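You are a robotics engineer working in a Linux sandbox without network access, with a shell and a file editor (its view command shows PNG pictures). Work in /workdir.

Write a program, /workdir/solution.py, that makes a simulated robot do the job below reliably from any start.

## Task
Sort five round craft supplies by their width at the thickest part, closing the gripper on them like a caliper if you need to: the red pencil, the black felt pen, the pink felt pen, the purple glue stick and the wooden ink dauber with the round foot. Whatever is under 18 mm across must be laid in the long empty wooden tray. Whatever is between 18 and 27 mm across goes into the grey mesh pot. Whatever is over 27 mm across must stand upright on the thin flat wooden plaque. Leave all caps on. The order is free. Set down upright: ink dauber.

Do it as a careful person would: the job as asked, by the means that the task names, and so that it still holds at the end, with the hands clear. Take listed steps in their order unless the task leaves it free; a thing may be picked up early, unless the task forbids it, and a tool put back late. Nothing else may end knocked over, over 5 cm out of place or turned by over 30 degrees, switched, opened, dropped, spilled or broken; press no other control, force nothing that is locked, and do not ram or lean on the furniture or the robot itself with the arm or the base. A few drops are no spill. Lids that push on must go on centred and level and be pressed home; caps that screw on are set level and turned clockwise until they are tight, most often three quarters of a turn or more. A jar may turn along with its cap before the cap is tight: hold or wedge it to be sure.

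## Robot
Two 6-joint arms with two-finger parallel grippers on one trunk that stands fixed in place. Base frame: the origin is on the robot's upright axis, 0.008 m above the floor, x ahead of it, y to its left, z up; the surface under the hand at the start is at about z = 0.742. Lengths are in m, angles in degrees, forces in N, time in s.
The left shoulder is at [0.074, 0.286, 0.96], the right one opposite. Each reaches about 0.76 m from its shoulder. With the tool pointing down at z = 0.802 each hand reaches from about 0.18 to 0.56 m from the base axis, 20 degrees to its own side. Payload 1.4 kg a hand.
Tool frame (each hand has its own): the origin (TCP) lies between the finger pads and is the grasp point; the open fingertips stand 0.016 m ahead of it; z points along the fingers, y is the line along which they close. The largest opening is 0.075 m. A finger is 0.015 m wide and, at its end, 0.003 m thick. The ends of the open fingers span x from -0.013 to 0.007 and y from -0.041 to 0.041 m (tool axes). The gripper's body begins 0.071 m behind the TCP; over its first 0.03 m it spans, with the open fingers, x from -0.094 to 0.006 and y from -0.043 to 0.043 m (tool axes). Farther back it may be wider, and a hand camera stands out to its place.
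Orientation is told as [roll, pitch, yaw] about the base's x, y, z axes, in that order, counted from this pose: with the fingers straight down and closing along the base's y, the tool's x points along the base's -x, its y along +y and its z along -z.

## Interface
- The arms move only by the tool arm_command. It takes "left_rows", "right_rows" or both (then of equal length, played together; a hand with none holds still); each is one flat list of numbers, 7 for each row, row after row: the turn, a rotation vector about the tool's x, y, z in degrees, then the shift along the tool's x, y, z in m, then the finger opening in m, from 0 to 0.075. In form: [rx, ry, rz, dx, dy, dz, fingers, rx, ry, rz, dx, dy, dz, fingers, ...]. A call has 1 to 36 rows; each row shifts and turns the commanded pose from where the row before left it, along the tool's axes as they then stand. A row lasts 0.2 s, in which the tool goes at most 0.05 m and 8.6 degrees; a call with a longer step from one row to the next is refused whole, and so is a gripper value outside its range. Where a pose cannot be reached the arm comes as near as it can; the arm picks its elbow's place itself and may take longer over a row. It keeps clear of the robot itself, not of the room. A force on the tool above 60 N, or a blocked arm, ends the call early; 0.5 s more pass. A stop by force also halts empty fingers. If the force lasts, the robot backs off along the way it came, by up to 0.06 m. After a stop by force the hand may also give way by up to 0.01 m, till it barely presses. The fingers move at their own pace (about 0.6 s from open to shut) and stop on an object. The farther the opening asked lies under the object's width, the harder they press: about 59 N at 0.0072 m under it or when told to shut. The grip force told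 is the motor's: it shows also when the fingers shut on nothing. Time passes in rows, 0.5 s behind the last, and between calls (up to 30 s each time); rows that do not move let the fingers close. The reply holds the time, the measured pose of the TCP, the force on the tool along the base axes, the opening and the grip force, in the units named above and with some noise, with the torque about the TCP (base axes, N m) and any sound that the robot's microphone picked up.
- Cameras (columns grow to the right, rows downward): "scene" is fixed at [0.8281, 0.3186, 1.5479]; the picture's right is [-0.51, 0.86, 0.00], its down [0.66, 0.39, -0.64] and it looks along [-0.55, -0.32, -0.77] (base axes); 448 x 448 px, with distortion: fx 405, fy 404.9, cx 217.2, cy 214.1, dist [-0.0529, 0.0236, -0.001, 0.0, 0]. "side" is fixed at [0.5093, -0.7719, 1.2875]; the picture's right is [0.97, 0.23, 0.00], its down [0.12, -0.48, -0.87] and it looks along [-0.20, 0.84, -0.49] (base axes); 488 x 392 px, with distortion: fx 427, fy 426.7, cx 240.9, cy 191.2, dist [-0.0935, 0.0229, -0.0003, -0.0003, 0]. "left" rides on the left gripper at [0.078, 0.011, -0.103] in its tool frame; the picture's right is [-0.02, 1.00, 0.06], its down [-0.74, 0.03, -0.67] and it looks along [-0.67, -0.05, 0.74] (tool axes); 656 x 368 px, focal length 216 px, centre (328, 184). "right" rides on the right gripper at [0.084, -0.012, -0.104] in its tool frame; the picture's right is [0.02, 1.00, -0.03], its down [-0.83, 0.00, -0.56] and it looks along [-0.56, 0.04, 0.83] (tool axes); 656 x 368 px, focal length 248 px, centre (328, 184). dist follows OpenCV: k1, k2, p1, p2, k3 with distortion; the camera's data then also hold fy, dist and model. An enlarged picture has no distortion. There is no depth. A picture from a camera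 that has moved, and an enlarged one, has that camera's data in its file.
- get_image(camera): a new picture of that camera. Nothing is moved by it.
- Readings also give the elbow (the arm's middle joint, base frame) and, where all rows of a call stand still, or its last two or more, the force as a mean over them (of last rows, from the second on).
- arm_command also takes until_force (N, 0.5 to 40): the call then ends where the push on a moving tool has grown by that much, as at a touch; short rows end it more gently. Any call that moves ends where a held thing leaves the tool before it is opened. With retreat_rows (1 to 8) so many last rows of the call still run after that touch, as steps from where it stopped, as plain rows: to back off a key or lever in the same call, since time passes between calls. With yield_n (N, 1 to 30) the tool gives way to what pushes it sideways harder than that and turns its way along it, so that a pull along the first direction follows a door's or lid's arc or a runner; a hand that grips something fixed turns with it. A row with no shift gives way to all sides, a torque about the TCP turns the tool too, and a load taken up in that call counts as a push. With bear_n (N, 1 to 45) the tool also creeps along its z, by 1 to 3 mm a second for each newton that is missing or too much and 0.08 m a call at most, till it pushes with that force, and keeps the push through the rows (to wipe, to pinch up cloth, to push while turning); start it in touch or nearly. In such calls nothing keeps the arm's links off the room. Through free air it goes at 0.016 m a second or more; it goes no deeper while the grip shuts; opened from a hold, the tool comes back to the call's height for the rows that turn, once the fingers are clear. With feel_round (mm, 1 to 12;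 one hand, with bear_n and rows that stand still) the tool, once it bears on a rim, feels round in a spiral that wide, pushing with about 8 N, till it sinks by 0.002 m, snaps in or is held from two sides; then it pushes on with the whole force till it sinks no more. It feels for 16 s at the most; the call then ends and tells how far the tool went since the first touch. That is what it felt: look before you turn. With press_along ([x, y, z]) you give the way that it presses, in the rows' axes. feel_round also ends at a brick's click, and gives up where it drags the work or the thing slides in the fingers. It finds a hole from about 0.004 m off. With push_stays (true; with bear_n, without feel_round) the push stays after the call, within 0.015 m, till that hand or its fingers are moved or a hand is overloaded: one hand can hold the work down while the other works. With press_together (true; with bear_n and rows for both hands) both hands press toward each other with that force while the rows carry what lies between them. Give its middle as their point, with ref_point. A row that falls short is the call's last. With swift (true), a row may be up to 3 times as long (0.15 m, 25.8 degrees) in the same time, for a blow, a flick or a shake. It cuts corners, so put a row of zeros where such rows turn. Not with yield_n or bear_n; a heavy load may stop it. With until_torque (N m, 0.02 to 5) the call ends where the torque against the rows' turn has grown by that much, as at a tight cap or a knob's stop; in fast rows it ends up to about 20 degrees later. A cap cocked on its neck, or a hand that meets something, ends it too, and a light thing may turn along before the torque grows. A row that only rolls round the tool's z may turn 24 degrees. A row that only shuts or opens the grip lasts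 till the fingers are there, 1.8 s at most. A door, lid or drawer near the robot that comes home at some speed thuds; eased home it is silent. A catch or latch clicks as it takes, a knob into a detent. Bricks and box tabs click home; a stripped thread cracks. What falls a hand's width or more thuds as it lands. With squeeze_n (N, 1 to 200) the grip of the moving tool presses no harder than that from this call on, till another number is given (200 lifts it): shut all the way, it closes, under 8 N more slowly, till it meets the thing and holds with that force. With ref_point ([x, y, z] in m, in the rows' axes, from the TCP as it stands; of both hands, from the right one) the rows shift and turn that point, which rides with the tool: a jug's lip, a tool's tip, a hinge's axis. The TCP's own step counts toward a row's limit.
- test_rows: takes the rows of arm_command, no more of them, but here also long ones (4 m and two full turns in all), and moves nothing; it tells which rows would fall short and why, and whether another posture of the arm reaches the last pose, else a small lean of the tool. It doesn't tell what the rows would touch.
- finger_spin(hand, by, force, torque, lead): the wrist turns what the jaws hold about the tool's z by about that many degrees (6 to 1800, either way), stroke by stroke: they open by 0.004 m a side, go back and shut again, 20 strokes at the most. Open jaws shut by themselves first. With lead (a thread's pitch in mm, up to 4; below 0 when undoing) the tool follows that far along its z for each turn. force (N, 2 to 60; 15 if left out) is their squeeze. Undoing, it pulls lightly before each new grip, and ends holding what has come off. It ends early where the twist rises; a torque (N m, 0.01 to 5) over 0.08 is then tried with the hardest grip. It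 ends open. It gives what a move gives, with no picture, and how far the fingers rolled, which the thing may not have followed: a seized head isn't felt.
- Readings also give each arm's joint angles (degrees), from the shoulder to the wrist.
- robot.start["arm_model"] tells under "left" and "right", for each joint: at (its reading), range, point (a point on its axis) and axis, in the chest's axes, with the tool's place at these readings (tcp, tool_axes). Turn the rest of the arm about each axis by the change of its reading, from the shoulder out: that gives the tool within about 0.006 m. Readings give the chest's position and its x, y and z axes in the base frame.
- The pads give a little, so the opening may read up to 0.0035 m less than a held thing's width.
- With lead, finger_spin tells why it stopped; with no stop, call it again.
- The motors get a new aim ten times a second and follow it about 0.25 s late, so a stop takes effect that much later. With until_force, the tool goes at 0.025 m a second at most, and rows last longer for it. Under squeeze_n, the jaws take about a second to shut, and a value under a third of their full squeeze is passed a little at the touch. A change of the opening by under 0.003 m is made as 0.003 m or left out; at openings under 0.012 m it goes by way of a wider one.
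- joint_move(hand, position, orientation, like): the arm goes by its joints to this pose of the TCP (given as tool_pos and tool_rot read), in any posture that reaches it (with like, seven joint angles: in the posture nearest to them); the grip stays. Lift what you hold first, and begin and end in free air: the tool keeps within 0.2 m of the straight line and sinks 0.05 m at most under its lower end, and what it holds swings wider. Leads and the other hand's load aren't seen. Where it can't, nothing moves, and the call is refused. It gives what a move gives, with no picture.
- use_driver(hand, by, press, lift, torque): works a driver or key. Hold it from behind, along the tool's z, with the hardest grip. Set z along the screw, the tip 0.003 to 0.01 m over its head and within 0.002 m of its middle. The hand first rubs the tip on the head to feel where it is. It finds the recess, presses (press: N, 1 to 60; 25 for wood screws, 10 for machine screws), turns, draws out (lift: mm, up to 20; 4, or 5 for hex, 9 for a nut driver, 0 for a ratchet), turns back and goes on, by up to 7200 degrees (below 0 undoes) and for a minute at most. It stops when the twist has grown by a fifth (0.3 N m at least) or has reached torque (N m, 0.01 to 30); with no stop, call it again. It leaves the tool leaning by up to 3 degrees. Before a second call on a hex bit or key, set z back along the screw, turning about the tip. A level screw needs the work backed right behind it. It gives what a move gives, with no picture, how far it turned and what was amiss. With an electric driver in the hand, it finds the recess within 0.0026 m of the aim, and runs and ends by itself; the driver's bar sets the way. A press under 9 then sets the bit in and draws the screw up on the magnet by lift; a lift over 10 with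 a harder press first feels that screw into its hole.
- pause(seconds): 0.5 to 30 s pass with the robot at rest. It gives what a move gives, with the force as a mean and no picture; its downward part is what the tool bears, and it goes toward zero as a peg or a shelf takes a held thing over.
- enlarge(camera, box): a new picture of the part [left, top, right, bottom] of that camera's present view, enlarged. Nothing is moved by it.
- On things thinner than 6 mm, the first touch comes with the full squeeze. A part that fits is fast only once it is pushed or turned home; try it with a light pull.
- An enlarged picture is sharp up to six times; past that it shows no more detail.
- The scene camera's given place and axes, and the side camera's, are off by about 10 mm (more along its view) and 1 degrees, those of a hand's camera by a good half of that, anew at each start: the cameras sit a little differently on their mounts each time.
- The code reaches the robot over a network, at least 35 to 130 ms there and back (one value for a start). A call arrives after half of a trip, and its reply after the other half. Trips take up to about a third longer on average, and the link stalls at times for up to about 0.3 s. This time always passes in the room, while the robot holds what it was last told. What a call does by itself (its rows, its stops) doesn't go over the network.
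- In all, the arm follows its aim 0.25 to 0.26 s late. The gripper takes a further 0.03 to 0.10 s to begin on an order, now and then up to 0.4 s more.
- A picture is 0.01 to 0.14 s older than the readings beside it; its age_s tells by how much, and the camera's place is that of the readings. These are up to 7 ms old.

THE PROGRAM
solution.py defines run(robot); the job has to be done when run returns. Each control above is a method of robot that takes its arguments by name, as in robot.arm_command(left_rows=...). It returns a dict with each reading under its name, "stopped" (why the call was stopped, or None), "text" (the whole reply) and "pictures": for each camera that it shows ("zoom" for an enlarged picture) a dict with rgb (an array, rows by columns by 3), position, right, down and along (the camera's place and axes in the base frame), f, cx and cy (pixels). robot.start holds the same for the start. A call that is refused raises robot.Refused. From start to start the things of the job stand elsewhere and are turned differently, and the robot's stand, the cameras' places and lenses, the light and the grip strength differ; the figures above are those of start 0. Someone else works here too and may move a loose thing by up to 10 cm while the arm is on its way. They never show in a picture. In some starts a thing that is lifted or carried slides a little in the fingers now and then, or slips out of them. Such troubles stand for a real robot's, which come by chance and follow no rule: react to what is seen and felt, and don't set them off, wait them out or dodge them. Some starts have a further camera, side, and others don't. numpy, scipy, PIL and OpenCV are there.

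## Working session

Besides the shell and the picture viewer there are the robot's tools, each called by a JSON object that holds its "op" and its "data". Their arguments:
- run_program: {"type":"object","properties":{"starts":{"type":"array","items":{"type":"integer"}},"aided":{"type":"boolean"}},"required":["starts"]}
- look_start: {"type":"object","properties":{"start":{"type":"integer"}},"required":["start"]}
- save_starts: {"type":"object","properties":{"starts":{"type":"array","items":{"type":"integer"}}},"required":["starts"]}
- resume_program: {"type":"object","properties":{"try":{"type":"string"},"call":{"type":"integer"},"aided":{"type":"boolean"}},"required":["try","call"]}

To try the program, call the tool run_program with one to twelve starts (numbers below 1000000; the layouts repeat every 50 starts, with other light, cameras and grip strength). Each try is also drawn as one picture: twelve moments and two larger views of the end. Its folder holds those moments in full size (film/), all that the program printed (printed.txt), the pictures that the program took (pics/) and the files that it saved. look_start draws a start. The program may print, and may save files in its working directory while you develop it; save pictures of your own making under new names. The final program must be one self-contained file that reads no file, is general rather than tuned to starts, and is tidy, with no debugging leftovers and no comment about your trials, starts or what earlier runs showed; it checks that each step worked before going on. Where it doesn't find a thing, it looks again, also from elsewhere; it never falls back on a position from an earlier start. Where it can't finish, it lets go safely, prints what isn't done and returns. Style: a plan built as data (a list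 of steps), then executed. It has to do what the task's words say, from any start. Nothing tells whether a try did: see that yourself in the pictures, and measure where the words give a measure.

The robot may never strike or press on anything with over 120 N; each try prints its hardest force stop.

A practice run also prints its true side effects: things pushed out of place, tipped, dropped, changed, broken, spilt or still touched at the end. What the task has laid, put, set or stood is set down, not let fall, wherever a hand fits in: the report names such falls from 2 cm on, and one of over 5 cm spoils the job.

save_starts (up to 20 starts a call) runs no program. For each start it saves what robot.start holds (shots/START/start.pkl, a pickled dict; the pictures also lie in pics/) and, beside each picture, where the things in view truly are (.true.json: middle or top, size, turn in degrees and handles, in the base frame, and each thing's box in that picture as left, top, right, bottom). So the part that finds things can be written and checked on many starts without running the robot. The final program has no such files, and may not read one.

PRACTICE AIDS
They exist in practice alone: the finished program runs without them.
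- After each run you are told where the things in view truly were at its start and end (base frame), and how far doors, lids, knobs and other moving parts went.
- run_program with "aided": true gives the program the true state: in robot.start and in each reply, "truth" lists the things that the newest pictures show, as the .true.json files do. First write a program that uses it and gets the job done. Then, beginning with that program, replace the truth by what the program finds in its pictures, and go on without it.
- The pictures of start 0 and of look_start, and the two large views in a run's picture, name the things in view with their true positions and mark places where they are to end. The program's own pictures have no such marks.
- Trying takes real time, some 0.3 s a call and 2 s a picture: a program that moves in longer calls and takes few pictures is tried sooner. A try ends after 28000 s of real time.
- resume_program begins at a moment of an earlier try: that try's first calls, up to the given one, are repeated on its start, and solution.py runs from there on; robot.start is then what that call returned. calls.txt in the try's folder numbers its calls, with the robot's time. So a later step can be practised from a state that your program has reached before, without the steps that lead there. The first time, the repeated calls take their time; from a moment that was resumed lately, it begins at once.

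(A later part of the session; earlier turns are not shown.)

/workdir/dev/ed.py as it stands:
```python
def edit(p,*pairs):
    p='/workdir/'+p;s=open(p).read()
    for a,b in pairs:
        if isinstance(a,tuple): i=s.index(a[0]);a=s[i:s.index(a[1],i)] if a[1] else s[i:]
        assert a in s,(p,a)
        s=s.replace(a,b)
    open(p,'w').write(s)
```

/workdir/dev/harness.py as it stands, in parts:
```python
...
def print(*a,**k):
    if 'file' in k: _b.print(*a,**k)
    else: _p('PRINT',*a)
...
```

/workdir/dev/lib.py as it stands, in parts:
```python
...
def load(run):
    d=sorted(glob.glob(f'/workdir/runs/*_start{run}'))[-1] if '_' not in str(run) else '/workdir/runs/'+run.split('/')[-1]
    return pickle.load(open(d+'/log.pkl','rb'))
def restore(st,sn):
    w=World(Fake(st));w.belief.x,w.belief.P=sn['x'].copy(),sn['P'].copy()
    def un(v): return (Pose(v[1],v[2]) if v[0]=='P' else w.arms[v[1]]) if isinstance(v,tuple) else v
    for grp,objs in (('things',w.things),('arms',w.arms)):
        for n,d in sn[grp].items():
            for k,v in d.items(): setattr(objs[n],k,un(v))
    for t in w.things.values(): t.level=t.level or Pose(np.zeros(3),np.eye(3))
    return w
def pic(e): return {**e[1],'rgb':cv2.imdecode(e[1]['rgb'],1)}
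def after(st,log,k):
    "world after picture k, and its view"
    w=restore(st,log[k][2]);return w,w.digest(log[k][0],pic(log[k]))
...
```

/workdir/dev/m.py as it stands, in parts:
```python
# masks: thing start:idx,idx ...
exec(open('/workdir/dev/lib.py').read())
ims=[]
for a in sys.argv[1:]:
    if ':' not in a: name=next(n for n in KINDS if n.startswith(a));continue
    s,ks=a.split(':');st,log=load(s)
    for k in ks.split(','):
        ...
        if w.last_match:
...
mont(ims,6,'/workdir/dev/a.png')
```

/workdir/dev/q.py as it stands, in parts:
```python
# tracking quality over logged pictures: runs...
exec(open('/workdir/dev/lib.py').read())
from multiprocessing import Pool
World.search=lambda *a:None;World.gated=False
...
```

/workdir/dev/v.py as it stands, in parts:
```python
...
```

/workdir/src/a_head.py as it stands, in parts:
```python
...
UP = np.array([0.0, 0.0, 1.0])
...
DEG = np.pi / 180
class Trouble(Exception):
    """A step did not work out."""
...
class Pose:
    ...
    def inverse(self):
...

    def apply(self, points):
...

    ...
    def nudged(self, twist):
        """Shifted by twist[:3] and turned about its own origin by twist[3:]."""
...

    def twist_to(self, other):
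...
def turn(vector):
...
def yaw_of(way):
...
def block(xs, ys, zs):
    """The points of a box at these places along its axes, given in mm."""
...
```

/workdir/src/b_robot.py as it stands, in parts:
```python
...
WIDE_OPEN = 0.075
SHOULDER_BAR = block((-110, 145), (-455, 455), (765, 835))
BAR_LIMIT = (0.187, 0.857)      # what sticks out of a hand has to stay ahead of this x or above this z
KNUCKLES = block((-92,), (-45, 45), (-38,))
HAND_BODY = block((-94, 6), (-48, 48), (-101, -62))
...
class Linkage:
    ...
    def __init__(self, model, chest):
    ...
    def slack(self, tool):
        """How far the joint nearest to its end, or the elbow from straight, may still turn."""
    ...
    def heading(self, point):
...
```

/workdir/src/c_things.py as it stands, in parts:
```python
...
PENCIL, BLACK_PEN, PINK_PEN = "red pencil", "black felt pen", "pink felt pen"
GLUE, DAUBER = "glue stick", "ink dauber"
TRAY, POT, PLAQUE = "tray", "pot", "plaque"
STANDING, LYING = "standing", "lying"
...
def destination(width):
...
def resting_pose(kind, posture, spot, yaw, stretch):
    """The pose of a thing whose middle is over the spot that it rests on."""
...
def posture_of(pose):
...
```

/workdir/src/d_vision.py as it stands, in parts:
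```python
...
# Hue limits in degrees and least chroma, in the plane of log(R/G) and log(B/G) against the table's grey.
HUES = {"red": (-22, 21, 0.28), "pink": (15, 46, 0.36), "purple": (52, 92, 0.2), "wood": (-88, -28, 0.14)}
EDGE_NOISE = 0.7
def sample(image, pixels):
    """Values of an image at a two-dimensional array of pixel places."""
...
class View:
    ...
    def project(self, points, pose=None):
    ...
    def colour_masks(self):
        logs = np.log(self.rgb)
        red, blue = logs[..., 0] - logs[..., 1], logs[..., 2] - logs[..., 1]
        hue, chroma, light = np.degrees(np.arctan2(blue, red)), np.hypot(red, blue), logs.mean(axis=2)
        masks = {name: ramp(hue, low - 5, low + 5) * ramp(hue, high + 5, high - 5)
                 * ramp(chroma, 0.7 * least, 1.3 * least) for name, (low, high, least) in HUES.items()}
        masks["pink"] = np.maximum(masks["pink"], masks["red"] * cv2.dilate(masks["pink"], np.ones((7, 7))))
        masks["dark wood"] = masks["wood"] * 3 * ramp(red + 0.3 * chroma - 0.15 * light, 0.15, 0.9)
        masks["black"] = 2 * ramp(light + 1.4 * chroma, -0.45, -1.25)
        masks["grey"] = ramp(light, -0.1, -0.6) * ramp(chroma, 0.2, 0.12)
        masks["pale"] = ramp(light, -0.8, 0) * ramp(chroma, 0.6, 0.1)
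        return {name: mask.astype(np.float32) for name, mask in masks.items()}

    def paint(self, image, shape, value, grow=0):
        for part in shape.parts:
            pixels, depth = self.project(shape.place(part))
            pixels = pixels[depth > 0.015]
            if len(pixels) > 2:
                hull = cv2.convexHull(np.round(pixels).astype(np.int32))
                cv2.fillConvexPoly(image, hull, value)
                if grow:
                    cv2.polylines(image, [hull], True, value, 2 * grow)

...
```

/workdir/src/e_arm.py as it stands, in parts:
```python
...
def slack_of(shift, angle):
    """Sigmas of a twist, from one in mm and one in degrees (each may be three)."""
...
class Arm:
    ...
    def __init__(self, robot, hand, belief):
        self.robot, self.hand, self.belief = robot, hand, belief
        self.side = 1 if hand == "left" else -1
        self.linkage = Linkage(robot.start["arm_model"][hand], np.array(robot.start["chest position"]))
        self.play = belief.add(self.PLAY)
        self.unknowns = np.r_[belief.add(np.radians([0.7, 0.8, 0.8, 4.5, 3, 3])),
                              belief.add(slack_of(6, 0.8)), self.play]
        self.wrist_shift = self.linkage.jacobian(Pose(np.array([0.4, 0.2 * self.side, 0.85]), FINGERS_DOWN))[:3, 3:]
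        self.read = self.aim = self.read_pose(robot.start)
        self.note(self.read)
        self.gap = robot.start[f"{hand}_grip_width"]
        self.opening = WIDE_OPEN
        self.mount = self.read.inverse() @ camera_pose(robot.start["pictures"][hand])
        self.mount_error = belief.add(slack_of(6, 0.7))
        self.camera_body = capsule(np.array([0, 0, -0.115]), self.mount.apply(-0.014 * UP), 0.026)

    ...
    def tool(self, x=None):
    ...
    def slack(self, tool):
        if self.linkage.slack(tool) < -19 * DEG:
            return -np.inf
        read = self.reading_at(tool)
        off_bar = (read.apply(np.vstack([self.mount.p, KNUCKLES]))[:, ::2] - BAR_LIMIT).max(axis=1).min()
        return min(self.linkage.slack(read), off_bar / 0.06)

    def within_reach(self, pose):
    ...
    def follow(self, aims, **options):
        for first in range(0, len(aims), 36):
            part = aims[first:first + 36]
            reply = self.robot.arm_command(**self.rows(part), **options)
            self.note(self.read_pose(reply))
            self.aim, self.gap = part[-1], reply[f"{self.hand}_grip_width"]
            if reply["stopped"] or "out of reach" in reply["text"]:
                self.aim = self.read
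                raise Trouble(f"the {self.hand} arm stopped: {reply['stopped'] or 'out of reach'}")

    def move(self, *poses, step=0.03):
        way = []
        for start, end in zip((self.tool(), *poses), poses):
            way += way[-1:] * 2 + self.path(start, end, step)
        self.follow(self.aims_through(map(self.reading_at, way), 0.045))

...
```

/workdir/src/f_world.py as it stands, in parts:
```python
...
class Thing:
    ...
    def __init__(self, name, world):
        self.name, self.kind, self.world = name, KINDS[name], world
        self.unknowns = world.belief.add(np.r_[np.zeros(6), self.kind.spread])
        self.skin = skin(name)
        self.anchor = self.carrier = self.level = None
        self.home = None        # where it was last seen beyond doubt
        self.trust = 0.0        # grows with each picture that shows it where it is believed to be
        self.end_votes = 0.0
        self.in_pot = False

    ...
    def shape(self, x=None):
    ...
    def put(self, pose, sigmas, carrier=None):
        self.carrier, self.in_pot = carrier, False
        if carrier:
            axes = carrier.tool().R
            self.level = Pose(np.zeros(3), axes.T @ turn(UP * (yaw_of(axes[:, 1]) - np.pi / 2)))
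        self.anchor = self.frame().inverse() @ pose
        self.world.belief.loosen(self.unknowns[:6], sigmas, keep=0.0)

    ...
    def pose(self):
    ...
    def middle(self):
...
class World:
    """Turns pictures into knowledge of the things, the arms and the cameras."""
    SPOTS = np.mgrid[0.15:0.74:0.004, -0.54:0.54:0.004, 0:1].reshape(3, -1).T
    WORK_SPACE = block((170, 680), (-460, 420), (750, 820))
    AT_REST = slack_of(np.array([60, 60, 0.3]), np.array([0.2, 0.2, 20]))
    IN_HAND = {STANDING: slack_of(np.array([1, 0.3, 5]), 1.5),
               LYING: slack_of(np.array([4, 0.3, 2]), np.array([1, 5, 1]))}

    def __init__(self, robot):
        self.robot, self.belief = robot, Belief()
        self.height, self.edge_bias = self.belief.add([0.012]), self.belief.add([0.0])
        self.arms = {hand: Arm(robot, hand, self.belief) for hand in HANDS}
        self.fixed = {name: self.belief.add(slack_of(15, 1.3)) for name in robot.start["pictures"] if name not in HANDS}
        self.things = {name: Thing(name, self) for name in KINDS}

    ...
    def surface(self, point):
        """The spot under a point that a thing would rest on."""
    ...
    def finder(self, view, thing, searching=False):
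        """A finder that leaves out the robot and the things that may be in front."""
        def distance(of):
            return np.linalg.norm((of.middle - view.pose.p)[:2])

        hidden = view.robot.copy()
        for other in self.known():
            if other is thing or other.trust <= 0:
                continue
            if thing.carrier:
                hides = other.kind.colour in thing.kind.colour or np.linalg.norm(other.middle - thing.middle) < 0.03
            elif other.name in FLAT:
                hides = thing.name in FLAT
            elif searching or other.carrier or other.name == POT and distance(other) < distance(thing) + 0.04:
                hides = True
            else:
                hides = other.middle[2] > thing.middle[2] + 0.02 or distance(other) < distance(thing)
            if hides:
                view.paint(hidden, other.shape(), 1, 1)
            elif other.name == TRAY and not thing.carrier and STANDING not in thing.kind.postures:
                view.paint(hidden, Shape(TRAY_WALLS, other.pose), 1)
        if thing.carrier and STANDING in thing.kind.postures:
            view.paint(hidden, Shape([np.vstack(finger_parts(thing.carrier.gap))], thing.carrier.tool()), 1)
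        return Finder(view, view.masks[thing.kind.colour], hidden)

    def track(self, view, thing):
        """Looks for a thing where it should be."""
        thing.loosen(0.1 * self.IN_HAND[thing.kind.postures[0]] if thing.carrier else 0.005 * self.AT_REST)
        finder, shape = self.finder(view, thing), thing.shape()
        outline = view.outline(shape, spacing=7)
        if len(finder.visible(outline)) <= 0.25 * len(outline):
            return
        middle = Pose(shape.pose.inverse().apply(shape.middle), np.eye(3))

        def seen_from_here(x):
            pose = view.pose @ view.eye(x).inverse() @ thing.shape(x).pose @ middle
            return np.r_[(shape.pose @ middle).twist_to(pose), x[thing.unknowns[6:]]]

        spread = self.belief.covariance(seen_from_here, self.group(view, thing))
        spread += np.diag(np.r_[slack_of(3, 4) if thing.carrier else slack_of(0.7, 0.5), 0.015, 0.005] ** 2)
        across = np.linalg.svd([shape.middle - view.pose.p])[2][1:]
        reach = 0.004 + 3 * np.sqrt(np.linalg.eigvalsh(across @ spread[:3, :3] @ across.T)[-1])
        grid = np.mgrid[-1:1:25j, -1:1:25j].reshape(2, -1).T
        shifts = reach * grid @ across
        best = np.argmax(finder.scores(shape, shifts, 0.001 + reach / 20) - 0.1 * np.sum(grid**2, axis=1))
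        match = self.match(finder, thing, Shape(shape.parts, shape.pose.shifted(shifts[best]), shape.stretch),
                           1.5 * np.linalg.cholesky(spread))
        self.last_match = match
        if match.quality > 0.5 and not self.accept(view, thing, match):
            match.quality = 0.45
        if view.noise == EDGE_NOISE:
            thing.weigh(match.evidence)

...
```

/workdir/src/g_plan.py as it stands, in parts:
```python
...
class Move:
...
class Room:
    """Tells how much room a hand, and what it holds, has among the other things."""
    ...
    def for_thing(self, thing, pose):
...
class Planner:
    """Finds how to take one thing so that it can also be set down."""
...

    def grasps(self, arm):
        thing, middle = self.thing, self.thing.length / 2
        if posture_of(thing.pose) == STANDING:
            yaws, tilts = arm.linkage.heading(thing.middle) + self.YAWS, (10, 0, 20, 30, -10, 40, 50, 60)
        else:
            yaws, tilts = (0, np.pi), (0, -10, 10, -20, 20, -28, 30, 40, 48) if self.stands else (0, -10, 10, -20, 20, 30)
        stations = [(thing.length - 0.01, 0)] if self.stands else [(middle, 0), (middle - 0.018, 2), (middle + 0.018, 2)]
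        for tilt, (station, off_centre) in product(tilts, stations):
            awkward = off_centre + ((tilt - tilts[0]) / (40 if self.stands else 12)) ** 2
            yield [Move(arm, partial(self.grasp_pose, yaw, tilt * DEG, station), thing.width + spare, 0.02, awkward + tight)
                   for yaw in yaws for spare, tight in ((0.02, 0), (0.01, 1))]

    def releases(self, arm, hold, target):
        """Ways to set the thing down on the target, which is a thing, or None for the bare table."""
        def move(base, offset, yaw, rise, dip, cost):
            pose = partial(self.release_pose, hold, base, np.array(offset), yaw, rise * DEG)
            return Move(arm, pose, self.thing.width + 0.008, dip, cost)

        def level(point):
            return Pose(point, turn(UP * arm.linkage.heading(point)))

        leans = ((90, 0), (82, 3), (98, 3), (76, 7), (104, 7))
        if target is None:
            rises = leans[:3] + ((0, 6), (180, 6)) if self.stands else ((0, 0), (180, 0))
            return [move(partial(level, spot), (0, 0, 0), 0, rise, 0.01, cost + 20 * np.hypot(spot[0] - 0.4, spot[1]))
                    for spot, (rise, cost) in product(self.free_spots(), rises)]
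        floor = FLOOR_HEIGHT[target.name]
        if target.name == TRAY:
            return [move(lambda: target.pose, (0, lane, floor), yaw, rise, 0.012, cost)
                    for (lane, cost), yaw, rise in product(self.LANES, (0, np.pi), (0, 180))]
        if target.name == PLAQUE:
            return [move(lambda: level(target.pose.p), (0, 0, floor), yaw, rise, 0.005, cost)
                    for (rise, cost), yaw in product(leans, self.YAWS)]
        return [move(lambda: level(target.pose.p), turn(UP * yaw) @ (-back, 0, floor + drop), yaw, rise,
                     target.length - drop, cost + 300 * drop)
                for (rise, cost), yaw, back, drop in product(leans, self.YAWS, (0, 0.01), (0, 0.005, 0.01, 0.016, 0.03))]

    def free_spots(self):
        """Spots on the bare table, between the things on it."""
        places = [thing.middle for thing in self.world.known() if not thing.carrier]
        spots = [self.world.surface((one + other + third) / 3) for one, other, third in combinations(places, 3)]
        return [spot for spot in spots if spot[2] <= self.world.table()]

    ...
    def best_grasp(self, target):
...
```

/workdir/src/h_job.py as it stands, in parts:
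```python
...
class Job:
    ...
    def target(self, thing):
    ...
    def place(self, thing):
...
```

```bash
cd /workdir/runs && f(){ sed -n $2p 011_start$1/out.txt | sed -E "s/err table.*\| ($3[^|]*).*/\1/" | cut -c1-210; echo; }; f 8 156,167 red; f 10 92,102 pink; f 11 117,135 '[a-z]* [-0-9,]* HELD'; f 12 55,60 blac;  f 12 163,169 glue; f 12 281,284 glue; grep -o "red:[0-9]*/[0-9]*" 011_start8/out.txt | head -60 | cut -d: -f2 | tr '\n' ' '
```

```text
    #84 145s r n5 p 354.4,79.5,796.2 r 4,-3,-9 F -1,-0,2 g 7.2/43 
  [33] right 0.1s tray:96/81 pink:100/100 blac:99/76 plaq:100/79 ink:98/57 pot:92/35
       red -1,-2,-4 HELD tilt 90/0 foot 0.777 in -0.1,0.6,16.1 
    #86 147s r n5 p 354.9,77.7,772.8 r 4,-2,-10 F -0,0,2 g 7.2/43 
  [34] right 0.1s tray:99/63 pink:99/91 blac:100/71 plaq:100/71
       red -1,-2,-5 HELD tilt 90/0 foot 0.753 in -0.1,0.6,16.1 
  -> True -0.6,0.4,0.6,0.1,0.0,0.0
    #88 148s r n3 p 354.5,77.3,771.5 r 4,-3,-10 F 1,1,1 g 15.2/0 
    #89 150s r n9 p 350.9,74.5,842.6 r 3,-2,-10 F -0,-0,-2 g 15.2/0 
STEP check red pencil cpu 18
  [35] right 0.4s tray:95/88 pink:97/100 blac:100/85 glue:100/28 plaq:98/81 ink:96/100 pot:89/63 red:72/93 ?red[71,47]
       red -2,-1,-2 

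       pink 2,1,-1 
STEP pick pink felt pen cpu 12
  approach left 222,-37,766 yaw -7 tilt -0 open 32 dip 20 cost 0.8
    #52 92s l n17 p 222.5,-30.3,869.8 r 0,4,-9 F 0,1,2 g 32.8/0 
  [20] left 0.1s tray:97/89 pink:74/100 red:92/100 plaq:94/33 blac:100/100
       pink 1,0,-1 
    #54 95s l n10 p 220.7,-28.2,798.7 r 0,4,-9 F 0,0,2 g 32.8/0 
  [21] left 0.4s tray:47/80! pink:22/100! red:41/93! blac:99/78 ?pink[37,10] ?red[92]
       pink 1,0,-1 
    #56 98s l n8 p 219.4,-25.0,861.5 r 1,5,-9 F 0,0,-3 g 32.8/0 
  -> False -2.7,3.0,93.8,0.6,0.6,-0.1

       blac -0,1,-3 HELD tilt 89/89 foot 0.774 in -2.2,-0.0,11.9 
STEP place black felt pen cpu 11
  approach left 280,217,767 yaw 8 tilt -10 open 20 dip 12 cost 0.7
    #67 126s l n11 p 279.0,217.2,808.4 r 1,8,9 F -3,1,0 g 11.8/23 
  [24] left 0.1s tray:100/46 GATE blac:98/51 pot:82/60 inpot 12.0,134.1
       blac -1,-1,-5 HELD tilt 96/91 foot 0.792 in -1.3,-1.2,13.6 
    #69 127s l n4 p 277.3,215.9,789.7 r 1,14,9 F -4,0,1 g 11.8/22 
  [25] left 0.1s tray:100/47 GATE blac:97/48 pot:94/43 inpot 5.7,82.5
       blac -3,-1,-4 HELD tilt 102/85 foot 0.768 in 1.0,-1.6,12.9 
    #71 129s l n4 p 277.1,216.4,808.0 r 1,10,9 F 3,0,-1 g 11.8/23 
  -> False -6.5,-1.3,41.1,1.8,-15.6,0.1
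  approach left 286,219,766 yaw 8 tilt -27 open 19 dip 12 cost 4.8
    #72 132s l n11 p 281.9,219.0,807.9 r 2,25,9 F -4,-0,1 g 11.8/23 
  [26] left 0.1s tray:100/51 pink:100/58 blac:84/51 pot:95/38 inpot 3.9,66.3
       blac -4,-1,-2 HELD tilt 93/74 foot 0.774 in 1.9,-1.5,13.1 
    #74 134s l n5 p 284.7,217.7,787.1 r 2,27,9 F -4,1,2 g 11.8/23 
  [27] left 0.1s tray:100/44 GATE blac:100/52 pot:93/28 inpot 1.3,36.4
       blac -4,-2,-6 HELD tilt 83/72 foot 0.752 in -0.8,-1.9,17.1 
    #76 136s l n4 p 280.1,216.2,777.4 r 1,20,9 F 3,0,2 g 11.8/23 

  [12] right 0.1s tray:98/32 glue:89/100 plaq:98/89 pot:92/97 ink:85/100
       blac 1,4,-2 
STEP pick black felt pen cpu 11
  approach left 220,309,764 yaw 5 tilt -0 open 33 dip 20 cost 1.2
    #33 77s r n27 p 256.1,-477.3,967.6 r 0,-0,-20 F 3,-2,1 g 38.7/0 
    #34 81s l n19 p 221.8,306.7,878.6 r -2,1,4 F -0,-0,2 g 33.2/0 left hand out of reach, approached as far as the arm can: row 17 (row 17: the arm would meet the robot's body; short by 0.014 m and 0.0 degrees)

STEP lift glue stick cpu 16
    #90 180s l n6 p 408.7,-64.9,839.5 r -1,-28,-47 F -0,-0,-4 g 22.6/22 
  [32] left 0.1s glue:88/60 plaq:96/52 ink:100/51 pot:83/46
       glue 1,-0,-0 HELD tilt 2/2 foot 0.761 in 14.5,-0.0,32.3 
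STEP place glue stick cpu 16
  approach left 519,20,836 yaw -31 tilt 29 open 31 dip 99 cost 4.7
    #92 183s l n17 p 407.6,-63.4,933.3 r -1,-26,-47 F 0,1,-0 g 0.0/13 stopped in row 5 (left hand): the held thing left the tool; the commanded pose is now the measured one

    #158 306s r n9 p 524.0,20.8,930.3 r 5,-74,-10 F 0,0,-3 g 31.6/0 
STEP check glue stick cpu 23
  [56] right 0.1s pot:94/37 ?glue[] inpot 1.0,24.6
       err table 0.7465 pink 1,1,-3 | red 1,1,-3 | blac 1,2,-3 | plaq 3,1,-2 | ink 2,1,-4 | pot 3,1,-3

75/65 99/100 100/100 100/34 100/42 100/45 100/48 66/60 96/52 95/37 65/29 96/66 100/74 93/62 92/57 88/73 95/72 95/68 74/56 96/92 100/100 100/100 98/100 100/52 96/52 72/93 29/45 0/96 30/96 75/84 30/100 81/100 47/95 4/26 91/39 59/88 0/96 29/98 68/82 29/100 50/95 12/31 93/40 50/86 0/96 28/98 70/82 30/100 81/100 48/94 92/39 56/86 0/96 26/98 72/82 28/100 82/100 51/96 10/31 96/40 
```

```bash
cd /workdir && python dev/v.py 8:35 10:21 11:24,25 12:55,56 x0.75 c2; grep -n -E "approach|\[5[0-5]\]" runs/011_start12/out.txt | tail -8 | cut -c1-150; grep -o "glue [^|]*HELD[^|]*" runs/011_start12/out.txt; grep -E "\[(3[6-9]|4[0-6])\]" runs/011_start8/out.txt | grep -o -E "\[[0-9]+\] [a-z]+|red:[0-9/]*" | tr '\n' ' '
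```

```text
243:  approach right 437,-159,764 yaw -72 tilt -0 open 43 dip 20 cost 19.2
249:  [50] right 0.1s glue:90/100 plaq:97/87 ink:99/100
252:  [51] right 0.1s glue:86/100 plaq:99/84 ink:97/100
263:  [52] right 0.1s glue:90/58 plaq:92/86 ink:100/100
266:  approach right 525,21,854 yaw -5 tilt 75 open 31 dip 75 cost 20.1
268:  [53] right 0.1s glue:90/58
271:  [54] right 0.1s glue:90/58 pot:71/33
274:  [55] right 0.1s ink:42/33! pot:95/49
glue 1,-0,-0 HELD tilt 2/2 foot 0.761 in 14.5,-0.0,32.3 
glue 3,-3,-2 HELD tilt 90/90 foot 0.771 in 29.6,-0.0,5.8 
glue 3,1,4 HELD tilt 14/15 foot 0.879 in 29.6,-0.0,5.6 
glue 2,2,2 HELD tilt 14/15 foot 0.861 in 29.6,-0.0,5.3 
glue 4,1,1 HELD tilt 14/15 foot 0.779 in 29.6,-0.0,5.3 
[36] right red:29/45 [37] right [38] right [39] right [40] right [41] right [42] right [43] right [44] scene red:0/96 [45] side red:30/96 [46] left red:75/84 
```

View /workdir/dev/a.png

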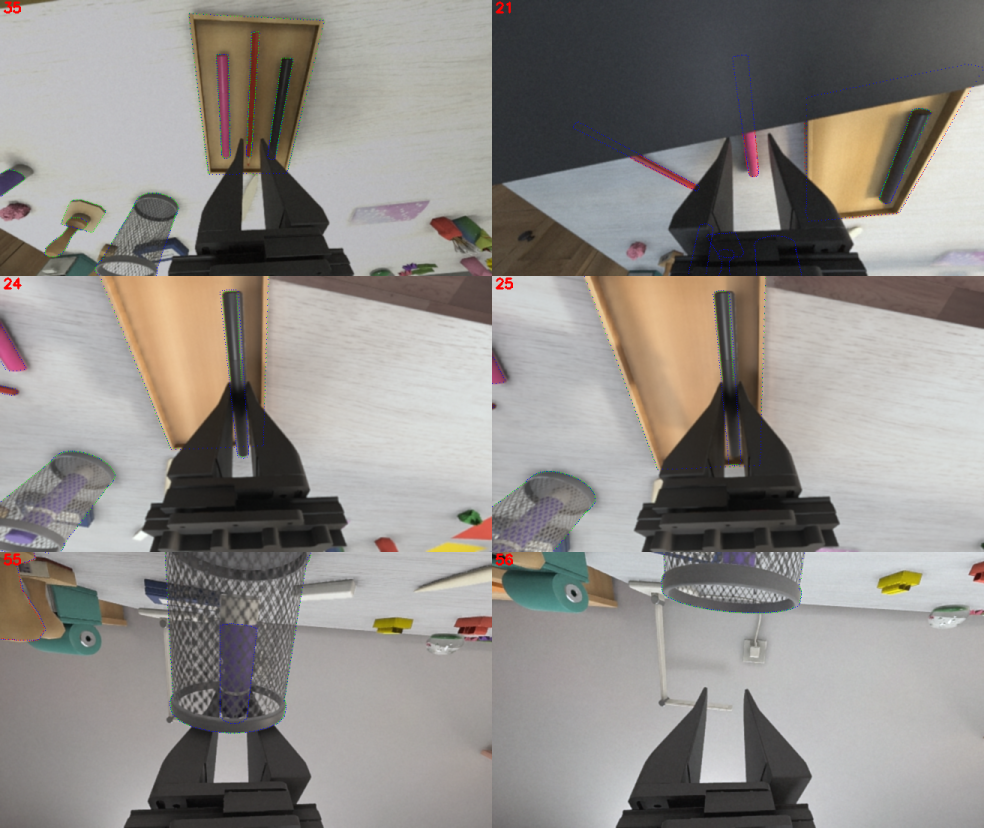

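```bash
cd /workdir && cat > /tmp/e.py <<'E'
exec(open('/workdir/dev/ed.py').read())
edit('src/d_vision.py',
("""            pixels, depth = self.project(shape.place(part))
            pixels = pixels[depth > 0.015]
            if len(pixels) > 2:
""","""            points = shape.place(part)
            ahead = self.project(points)[1] - 0.01
            front, back = np.nonzero((ahead > 0)[:, None] & (ahead <= 0))
            share = (ahead[front] / (ahead[front] - ahead[back]))[:, None]
            pixels = self.project(np.vstack([points[ahead > 0], points[front] * (1 - share) + points[back] * share]))[0]
            if len(pixels) > 2:
"""))
edit('src/e_arm.py',
("""        return min(self.linkage.slack(read), off_bar / 0.06)
""","""        off_column = np.linalg.norm(np.abs(read.apply(self.mount.p)[:2]) - np.abs(self.linkage.foot[:2])) - COLUMN_LIMIT
        return min(self.linkage.slack(read), min(off_bar, off_column) / 0.06)
"""),
("        self.opening = WIDE_OPEN\n","        self.opening = WIDE_OPEN\n        self.aim_doubt = 0.0        # after a row that fell short, the aim has to be found again from the readings\n"),
(("            self.aim, self.gap = part[-1]","    def move"),"""            self.gap = reply[f"{self.hand}_grip_width"]
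            short = part[-1].twist_to(self.read)
            if reply["stopped"]:
                self.aim, self.aim_doubt = self.read, 0.0
                raise Trouble(reply["stopped"])
            self.aim_doubt = 1.0 if "out of reach" in reply["text"] else self.aim_doubt / (1 + self.aim_doubt)
            self.aim = part[-1].nudged(short * self.aim_doubt)
            if np.linalg.norm(short / slack_of(35, 12)) > 1:
                raise Trouble(f"the {self.hand} arm did not get there")

"""))
edit('src/b_robot.py',("KNUCKLES =","COLUMN_LIMIT = 0.097            # and its camera so far from the column of an arm\nKNUCKLES ="))
edit('src/f_world.py',
(("        if carrier:\n            axes","        self.anchor = self.frame"),"        self.hold = carrier and Pose(np.zeros(3), carrier.tool().R.T @ pose.R)\n"),
("self.level","self.hold"),
(("    IN_HAND =","\n    def __init__(self, robot)"),"    IN_HAND = slack_of(np.array([1, 1, 6]), 0.7)\n"),
("self.IN_HAND[thing.kind.postures[0]]","self.IN_HAND"),
("if thing.carrier and STANDING in thing.kind.postures:","if thing.carrier:"),
("<= 0.25 * len(outline):","<= (0.15 if thing.carrier else 0.25) * len(outline):"))
edit('src/g_plan.py',
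("""        stations = [(thing.length - 0.01, 0)] if self.stands else [(middle, 0), (middle - 0.018, 2), (middle + 0.018, 2)]
""","""        stations = [(thing.length - 0.01, 0)] if self.stands else [(middle, 0), (middle - 0.018, 2), (middle + 0.018, 2)]
        if destination(thing.width) == POT and posture_of(thing.pose) == LYING:
            stations.append((0.016, 3))
"""),
(("        return [move(lambda: level(target.pose.p), turn(UP * yaw)","    def free_spots"),
"""        upended = 180 * (hold().inverse().p[2] < self.thing.length / 2)
        return [move(lambda: level(target.pose.p), turn(UP * yaw) @ (ahead, 0, floor + drop), yaw, 90 + lean + upended,
                     target.length - drop, 0.2 * abs(lean) + 250 * drop + 50 * abs(ahead))
                for lean, yaw, ahead, drop in product((0, -10, 10, -20, 20, -28, 28), self.YAWS[:9], (0, -0.01, 0.01),
                                                      (0, 0.005, 0.01, 0.016, 0.03)) if abs(lean) < 15 or not ahead]

"""))
edit('dev/lib.py',("    for t in w.things.values(): t.level=t.level or Pose(np.zeros(3),np.eye(3))\n","    for t in w.things.values(): t.hold=t.hold or vars(t).get('level') or Pose(np.zeros(3),np.eye(3))\n"))
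E
python /tmp/e.py; cat > dev/t8.py <<'E'
exec(open('/workdir/dev/lib.py').read())
np.set_printoptions(precision=2)
World.search=lambda *a:None
for s in (8,5,6,7,9,10,11,12):
    st,log=load(s);out=[]
    for k in ([35,44,45,46,47,49] if s==8 else range(len(log)-4,len(log))):
        w,v=after(st,log,k);r=[]
        for n,pts in ((PENCIL,np.outer(np.linspace(.02,.14,30),UP)),(TRAY,np.outer(np.linspace(-.07,.07,30),[1,0,0])+[0,.018,.003])):
            c=np.log(sample(v.rgb,v.project(w.things[n].pose.apply(pts))[0][None]))[0];a,b=np.median(c[:,0]-c[:,1]),np.median(c[:,2]-c[:,1]);r.append(f'{a:.2f},{b:.2f}')
        out.append(log[k][0][:2]+' '+'/'.join(r))
    print(s,*out,sep=' | ')
E
export OMP_NUM_THREADS=1; python dev/t8.py
```

```text
8 | ri 1.09,-0.36/0.16,-0.35 | sc 0.93,-0.50/0.16,-0.40 | si 0.87,-0.35/0.21,-0.43 | le 0.93,-0.26/0.13,-0.34 | ri 0.40,-0.16/0.35,-0.18 | ri 1.06,-0.37/0.17,-0.39
5 | sc 1.08,-0.09/0.19,-0.26 | si 0.98,0.08/0.44,-0.11 | le 1.16,-0.10/0.18,-0.26 | ri 0.45,0.01/0.21,-0.36
6 | sc 0.99,0.04/0.19,-0.28 | si 0.39,-0.01/0.20,-0.23 | le 1.17,0.11/0.19,-0.26 | ri 0.73,0.09/0.22,-0.35
7 | sc 0.64,-0.20/0.19,-0.24 | si 0.79,-0.26/0.17,-0.24 | le 1.12,-0.17/0.20,-0.23 | ri 0.91,-0.04/0.20,-0.22
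9 | sc 0.83,-0.02/0.21,-0.25 | si 0.11,-0.04/0.17,-0.18 | le 0.79,0.02/0.20,-0.20 | ri 0.90,-0.07/0.22,-0.31
10 | sc 0.95,0.11/0.16,-0.16 | si 0.92,0.10/0.22,-0.16 | le 1.08,-0.18/0.18,-0.22 | ri 0.50,0.14/0.27,-0.05
11 | sc 0.90,-0.26/0.28,-0.32 | si 1.08,-0.30/0.44,-0.18 | le 0.86,-0.10/0.25,-0.22 | ri 0.55,-0.06/0.28,-0.34
12 | si 0.03,-0.03/0.04,-0.05 | le 1.10,0.08/0.20,-0.29 | ri 0.80,-0.09/0.19,-0.35 | le 1.15,0.08/0.23,-0.34
```

```bash
cd /workdir && cat > dev/t9.py <<'E'
exec(open('/workdir/dev/lib.py').read())
World.search=lambda *a:None
R={}
for d in sys.argv[1:]:
    st,log=load(d)
    for k in (2,3,4):
        w,v=after(st,log,k)
        for n in (PENCIL,PINK_PEN,GLUE,DAUBER,TRAY,PLAQUE):
            t=w.things[n]
            if not t.anchor: continue
            f=w.finder(v,t);a=np.zeros_like(f.hidden);v.paint(a,t.shape(),1);a=(cv2.erode(a,None)>0)&(f.hidden==0)
            if a.sum()<100: continue
            c=np.log(v.rgb[a]);x,y=np.median(c[:,0]-c[:,1]),np.median(c[:,2]-c[:,1]);R.setdefault(n,{}).setdefault(d.split('start')[1],[]).append((np.degrees(np.arctan2(y,x)),np.hypot(x,y)))
for n,r in R.items(): print(n,sorted(int(np.median([x[0] for x in v])) for v in r.values()),'chroma min',round(min(x[1] for v in r.values() for x in v),2))
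E
export OMP_NUM_THREADS=1; python dev/t9.py runs/010_start[1-4] runs/011_*; python dev/colstat.py 2>&1 | tail -12 | cut -c1-200
```

```text
red pencil [-16, -10, -2, -2, -2, -1, 2, 2, 4, 4, 8, 10] chroma min 0.55
pink felt pen [23, 24, 24, 24, 26, 26, 26, 27, 27, 29, 30, 31] chroma min 0.76
glue stick [69, 70, 71, 72, 73, 73, 73, 73, 74, 74, 75, 78] chroma min 0.31
ink dauber [-60, -59, -59, -59, -58, -56, -55, -55, -53, -52, -50, -48] chroma min 0.26
tray [-67, -59, -59, -59, -58, -57, -54, -53, -52, -51, -50, -50] chroma min 0.25
plaque [-72, -71, -66, -65, -63, -62, -62, -61, -61, -60, -57, -56] chroma min 0.19
ink dauber                 96 [0.12 0.16 0.22 0.29 0.31] [-0.45 -0.41 -0.33 -0.26  0.5 ] [-1.04 -1.   -0.65 -0.35 -0.25] hue [-66. -65. -56. -47.  77.]
pink felt pen cap          53 [0.64 0.75 0.9  1.08 1.14] [0.29 0.32 0.45 0.57 0.66] [-1.22 -1.15 -0.57 -0.19 -0.14] hue [20. 21. 26. 32. 33.]
pencil tray                96 [0.1  0.13 0.2  0.25 0.26] [-0.47 -0.43 -0.3  -0.19 -0.16] [-0.47 -0.45 -0.28 -0.09  0.09] hue [-73. -69. -57. -47. -41.]
black felt pen cap         84 [-0.05 -0.03  0.02  0.1   0.14] [-0.06 -0.05  0.02  0.06  0.09] [-2.22 -2.01 -1.36 -0.83 -0.59] hue [-175.  -93.   54.  151.  165.]
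wooden plaque              97 [0.02 0.06 0.12 0.17 0.23] [-0.34 -0.32 -0.24  0.01  0.42] [-1.45 -1.03 -0.17 -0.02  0.01] hue [-79. -72. -62.  22.  71.]
pen pot                    72 [-0.06 -0.03  0.    0.05  0.08] [-0.07 -0.05  0.01  0.04  0.04] [-1.86 -1.37 -0.53 -0.35 -0.3 ] hue [-160. -133.   41.  168.  175.]
crumpled pink paper ball   90 [0.1  0.2  0.46 0.54 0.59] [-0.26  0.03  0.18  0.26  0.43] [-1.09 -0.82 -0.43 -0.16 -0.1 ] hue [-50.  10.  21.  32.  72.]
glue stick                 95 [0.02 0.07 0.14 0.2  0.23] [0.06 0.24 0.45 0.54 0.57] [-1.32 -1.04 -0.71 -0.42 -0.3 ] hue [50. 65. 72. 77. 78.]
glue stick cap             95 [0.08 0.09 0.15 0.2  0.22] [0.23 0.36 0.47 0.55 0.57] [-1.09 -1.01 -0.56 -0.29 -0.2 ] hue [62. 67. 73. 77. 81.]
rubber stamp               63 [-0.13  0.03  0.19  0.25  0.28] [-0.47 -0.42 -0.31 -0.    0.07] [-1.36 -1.26 -0.6  -0.36 -0.26] hue [-179.  -72.  -58.  -17.   54.]
bone folder                29 [-0.05 -0.03  0.04  0.05  0.06] [-0.13 -0.13 -0.1  -0.07 -0.01] [-1.42 -0.5  -0.    0.17  0.2 ] hue [-125. -104.  -69.  -62.  -62.]
shavings tray              2 [-0.42 -0.42 -0.36 -0.3  -0.3 ] [-0.05 -0.05 -0.03 -0.01 -0.01] [-0.94 -0.93 -0.77 -0.61 -0.6 ] hue [-178. -178. -176. -173. -173.]
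```

```bash
cd /workdir && cat > /tmp/e.py <<'E'
exec(open('/workdir/dev/ed.py').read())
edit('src/d_vision.py',
('''HUES = {"red": (-22, 21, 0.28), "pink": (15, 46, 0.36), "purple": (52, 92, 0.2), "wood": (-88, -28, 0.14)}''',
 '''HUES = {"red": (-22, 21, 0.28), "orange": (-37, 0, 0.6), "pink": (15, 46, 0.36), "purple": (52, 92, 0.2),
        "wood": (-88, -28, 0.14)}'''),
('        masks["pink"] =','        masks["red"] = np.maximum(masks["red"], masks["orange"])\n        masks["pink"] ='))
E
python /tmp/e.py; cat > dev/off3.py <<'E'
# planner on fallen things
exec(open('/workdir/dev/lib.py').read())
import time
from multiprocessing import Pool
def one(d):
    st,log=load(d);out=[];rng=np.random.default_rng(int(d.split('start')[1]))
    for name in (GLUE,DAUBER):
      for i in range(4):
        w=restore(st,log[4][2]);t=w.things[name];m=t.middle
        while True:
            p=resting_pose(t.kind,LYING,w.surface(m+rng.normal(size=3)*.045),rng.uniform(0,6.28),t.stretch)
            if Room(w,t).for_thing(t,p)>0: break
        t.put(p,np.zeros(6));t0=time.process_time();P=Planner(w,t,[]);tg=w.things[destination(t.width)];g=P.best_grasp(tg);g2=None if g else P.best_grasp(None)
        out.append((name,g.cost if g else 99,g2.cost if g2 else 99,time.process_time()-t0,d.split('start')[1],(t.middle[:2]*100).round(),round(np.degrees(yaw_of(p.R[:,2]))),round(Room(w,t).for_thing(t,p)*1000)))
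    return out
R=sum(Pool(2).map(one,sys.argv[1:]),[])
for n in (GLUE,DAUBER):
    r=[x for x in R if x[0]==n];print(n,sorted(int(x[1]) for x in r),'cpu',round(max(x[3] for x in r),1))
    print('  ',*[f'{x[4]}:{x[5]} yaw {x[6]} room {x[7]} -> {x[2]:.0f};' for x in r if x[1]>90][:14])
E
export OMP_NUM_THREADS=1; python dev/q.py runs/011_start* 2>&1 | tail -14;  time python dev/off3.py runs/011_* 2>&1 | tail
```

```text
black felt pen       n 278 mean 97 <50:0 <70:4 | 9:26=62/65 10:28=66/28 10:38=67/31 10:57=68/28 | gate 10:63
black felt pen held  n  35 mean 92 <50:4 <70:4 | 10:16=45/44 10:17=45/45 12:42=45/49 12:43=45/29 | gate 10:16 10:17 12:42 12:43 11:24 10:18 12:44 9:40
glue stick           n 143 mean 93 <50:0 <70:2 | 12:44=63/100 12:35=67/100 | gate
glue stick held      n  25 mean 90 <50:0 <70:0 | | gate
ink dauber           n 276 mean 95 <50:1 <70:1 | 12:55=42/33 | gate
ink dauber held      n  19 mean 100 <50:0 <70:0 | | gate
pink felt pen        n 281 mean 90 <50:6 <70:16 | 10:26=17/100 10:21=22/100 10:36=22/100 10:31=24/100 12:34=41/89 | gate
pink felt pen held   n  26 mean 98 <50:1 <70:1 | 10:63=48/42 | gate
plaque               n 334 mean 94 <50:0 <70:4 | 5:18=56/56 5:17=58/55 5:37=61/44 5:36=69/80 | gate
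pot                  n 337 mean 88 <50:10 <70:19 | 10:23=37/69 10:38=38/62 10:28=39/64 10:33=39/67 10:69=43/65 | gate 6:8 6:9 6:10 6:11
red pencil           n 308 mean 92 <50:21 <70:25 | 12:40=10/61 8:36=24/48 10:26=28/94 8:50=31/30 8:120=32/18 | gate
red pencil held      n  24 mean 98 <50:0 <70:0 | | gate
tray                 n 369 mean 93 <50:7 <70:7 | 12:40=2/32 12:39=6/42 12:41=6/43 10:26=45/78 10:21=47/80 | gate
glue stick [6, 6, 7, 7, 8, 8, 8, 9, 9, 10, 10, 10, 11, 11, 13, 13, 13, 14, 14, 14, 14, 14, 14, 15, 15, 15, 15, 16, 17, 22, 99, 99] cpu 3.2
   12:[45. -3.] yaw 68 room 5 -> 11; 5:[ 45. -14.] yaw 16 room 26 -> 9;
ink dauber [1, 1, 1, 1, 1, 1, 1, 1, 2, 3, 4, 4, 5, 5, 5, 8, 11, 12, 19, 99, 99, 99, 99, 99, 99, 99, 99, 99, 99, 99, 99, 99] cpu 0.6
   10:[ 47. -20.] yaw 90 room 1 -> 11; 11:[ 40. -14.] yaw -148 room 8 -> 99; 11:[ 40. -13.] yaw 62 room 1 -> 99; 6:[ 47. -14.] yaw 130 room 27 -> 14; 6:[ 45. -12.] yaw -48 room 27 -> 14; 6:[ 41. -12.] yaw 86 room 25 -> 10; 7:[ 35. -11.] yaw 16 room 1 -> 10; 7:[ 43. -10.] yaw 89 room 12 -> 13; 8:[ 46. -24.] yaw 43 room 13 -> 99; 9:[ 40. -17.] yaw 81 room 4 -> 14; 9:[ 36. -20.] yaw 68 room 6 -> 12; 9:[ 35. -24.] yaw 61 room 30 -> 8; 9:[ 39. -23.] yaw 79 room 30 -> 8;
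real	0m36.263s
user	1m6.633s
sys	0m0.175s
```

```bash
cd /workdir && cat > /tmp/e.py <<'E'
exec(open('/workdir/dev/ed.py').read())
edit('src/b_robot.py',("block((-110, 145), (-455, 455), (765, 835))","block((-110, 165), (-455, 455), (765, 838))"))
edit('src/g_plan.py',
(("    def grasps(","    def releases("),'''    def grasps(self, arm):
        """Groups of grasps; those of one group leave the thing in the hand in the same way."""
        thing, middle = self.thing, self.thing.length / 2
        yaw_groups, stations = [(0,), (np.pi,)], [(thing.length - 0.01, 0)]
        if not self.stands:
            tilts, stations = (0, -10, 10, -20, 20, 30), [(middle, 0), (middle - 0.018, 2), (middle + 0.018, 2)]
        elif posture_of(thing.pose) == STANDING:
            tilts, yaw_groups = (10, 0, 20, 30, -10, 40, 50, 60), [arm.linkage.heading(thing.middle) + self.YAWS]
        else:
            tilts = (0, -10, 10, -18, 20, -25, 30, 40, 48)
            stations += [(0.016, 3)] if destination(thing.width) == POT else []
        for yaws, tilt, (station, off_centre) in product(yaw_groups, tilts, stations):
            cost = off_centre + ((tilt - tilts[0]) / (40 if self.stands else 12)) ** 2
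            yield [Move(arm, partial(self.grasp_pose, yaw, tilt * DEG, station), thing.width + spare, 0.02, cost + tight)
                   for yaw in yaws for spare, tight in ((0.02, 0), (0.01, 1))]

'''))
E
python /tmp/e.py; export OMP_NUM_THREADS=1; python dev/off3.py runs/011_* 2>&1 | tail; python dev/m.py blac 10:15,16 12:41,42 pink 10:21,63 12:34 tray 12:40 red 8:50 2>&1 | tail -3;  grep -o "blac [^|]*HELD[^|]*" runs/011_start1[02]/out.txt
```

```text
glue stick [5, 6, 6, 7, 7, 7, 8, 8, 9, 9, 9, 10, 11, 11, 11, 13, 13, 13, 14, 14, 14, 14, 14, 15, 15, 15, 15, 16, 17, 22, 99, 99] cpu 3.7
   12:[45. -3.] yaw 68 room 5 -> 11; 5:[ 45. -14.] yaw 16 room 26 -> 9;
ink dauber [1, 1, 1, 1, 1, 1, 3, 3, 4, 4, 4, 5, 6, 6, 6, 8, 11, 13, 13, 99, 99, 99, 99, 99, 99, 99, 99, 99, 99, 99, 99, 99] cpu 0.6
   10:[ 47. -20.] yaw 90 room 1 -> 11; 11:[ 40. -14.] yaw -148 room 8 -> 99; 11:[ 40. -13.] yaw 62 room 1 -> 99; 6:[ 47. -14.] yaw 130 room 27 -> 14; 6:[ 45. -12.] yaw -48 room 27 -> 14; 6:[ 41. -12.] yaw 86 room 25 -> 10; 7:[ 35. -11.] yaw 16 room 1 -> 10; 7:[ 43. -10.] yaw 89 room 12 -> 13; 8:[ 46. -24.] yaw 43 room 13 -> 99; 9:[ 40. -17.] yaw 81 room 4 -> 14; 9:[ 36. -20.] yaw 68 room 6 -> 12; 9:[ 35. -24.] yaw 61 room 30 -> 8; 9:[ 39. -23.] yaw 79 room 30 -> 8;
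runs/011_start10/out.txt:blac 1,5,-2 HELD tilt 90/90 foot 0.778 in -1.0,0.0,12.9 
runs/011_start10/out.txt:blac 1,3,-3 HELD tilt 90/91 foot 0.796 in -1.6,0.0,12.8 
runs/011_start10/out.txt:blac 1,2,-6 HELD tilt 95/90 foot 0.776 in -1.0,-0.8,14.8 
runs/011_start10/out.txt:blac 1,2,-5 HELD tilt 87/86 foot 0.754 in -2.1,-0.3,14.5 
runs/011_start12/out.txt:blac 0,2,-2 HELD tilt 90/90 foot 0.775 in -2.4,-0.1,14.3 
runs/011_start12/out.txt:blac 2,2,1 HELD tilt 69/135 foot 0.905 in -2.4,-0.1,14.3 
runs/011_start12/out.txt:blac 2,2,1 HELD tilt 69/135 foot 0.905 in -2.4,-0.1,14.3 
runs/011_start12/out.txt:blac 8,-3,-2 HELD tilt 64/129 foot 0.894 in -9.5,-0.1,13.6 
runs/011_start12/out.txt:blac 0,6,-5 HELD tilt 86/103 foot 0.782 in -8.5,-0.1,14.4 
runs/011_start12/out.txt:blac -0,5,-6 HELD tilt 88/99 foot 0.765 in -7.8,-0.1,14.9 
runs/011_start12/out.txt:blac 0,5,-6 HELD tilt 90/96 foot 0.753 in -7.2,-0.1,15.3 
```

View /workdir/dev/a.png

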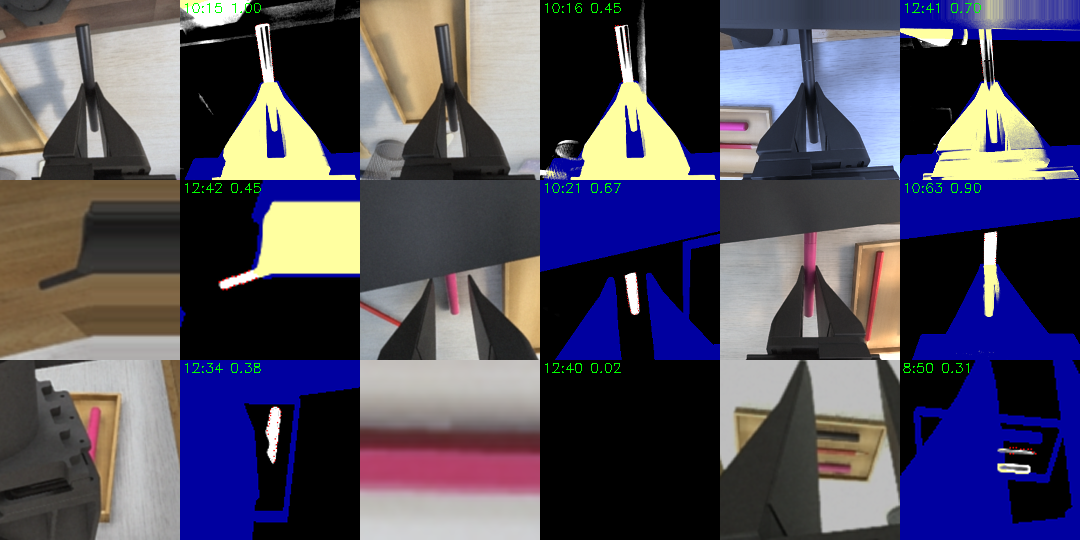

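```bash
cd /workdir && sed -n '/\[39\]/,/\[48\]/p' runs/011_start12/out.txt | grep -v "err t" | cut -c1-150
```

```text
  [39] left 0.2s tray:6/42! pink:98/90 red:86/78 blac:96/100 ?tray[]
    #110 228s l n5 p 219.9,303.4,769.7 r -2,22,3 F 1,1,6 g 32.9/0 
  [40] left 0.2s pink:84/66 red:10/61! blac:76/95 tray:2/32! ?tray[] ?red[21]
    #112 230s l n3 p 220.4,303.9,769.7 r -2,22,3 F -1,-1,4 g 32.9/0 
    #113 231s l n3 p 220.1,303.5,769.8 r -2,22,3 F 4,1,5 g 32.9/0 
    #114 232s l n3 p 220.0,303.9,769.7 r -2,22,3 F 4,0,6 g 32.9/0 
  -> True -1.1,0.5,3.3,-0.0,0.6,0.1
    #115 235s l n3 p 219.8,304.1,769.7 r -2,22,3 F 4,0,6 g 11.8/24 
STEP measure black felt pen cpu 20
PRINT black felt pen: 12.5 mm across, belongs to the tray
STEP lift black felt pen cpu 20
    #116 236s l n6 p 217.0,304.0,795.6 r -2,23,3 F 0,-0,-3 g 11.8/24 
  [41] left 0.2s pink:99/90 blac:88/41 red:83/88 tray:6/43! ?tray[]
STEP place black felt pen cpu 20
    #118 241s l n17 p 248.1,476.1,967.4 r -2,2,19 F -3,-2,-2 g 11.8/24 
  [42] scene 0.1s pink:81/52 GATE blac:45/49! plaq:100/86 ink:88/100 pot:77/100 glue:88/100 red:83/97 tray:95/100
  [43] side 0.1s GATE blac:45/29!
    #121 245s l n19 p 299.6,201.0,952.3 r -2,9,-17 F 1,0,2 g 11.8/24 
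  [44] left 0.2s pink:100/75 red:100/77 glue:63/100 plaq:88/63 ink:100/67 GATE blac:100/40 tray:94/86
  approach left 342,148,772 yaw 89 tilt -34 open 20 dip 12 cost 10.3
    #123 252s l n28 p 341.8,145.7,817.6 r 0,35,88 F 0,1,2 g 11.8/24 
  [45] left 0.2s tray:100/51 pink:100/93 red:100/66 blac:100/42
    #125 254s l n5 p 341.7,147.6,797.2 r 0,38,88 F -1,-1,2 g 11.8/24 
  [46] left 0.1s tray:100/41 pink:100/93 red:100/66 blac:100/43
    #127 255s l n5 p 343.4,146.9,781.4 r 0,41,88 F -4,-2,5 g 11.8/24 
  [47] left 0.1s tray:100/38 pink:100/91 red:100/66 blac:100/43
    #129 257s l n3 p 344.3,148.6,781.2 r 0,42,88 F -4,-2,6 g 11.8/24 
    #130 258s l n3 p 344.3,148.9,781.1 r 0,42,88 F 3,-0,8 g 11.8/24 
    #131 259s l n3 p 344.3,148.9,781.1 r 0,42,88 F 2,0,7 g 11.8/24 
  -> True 1.8,-2.0,4.8,-0.7,-0.2,0.0
    #132 261s l n3 p 343.8,148.6,781.8 r 1,42,88 F -2,-1,1 g 20.8/0 
    #133 263s l n9 p 342.2,148.1,856.7 r 2,42,89 F -0,-0,-2 g 20.8/0 
STEP check black felt pen cpu 21
  [48] left 0.2s tray:99/55 pink:100/72 red:100/44 pot:72/38 blac:100/100
```

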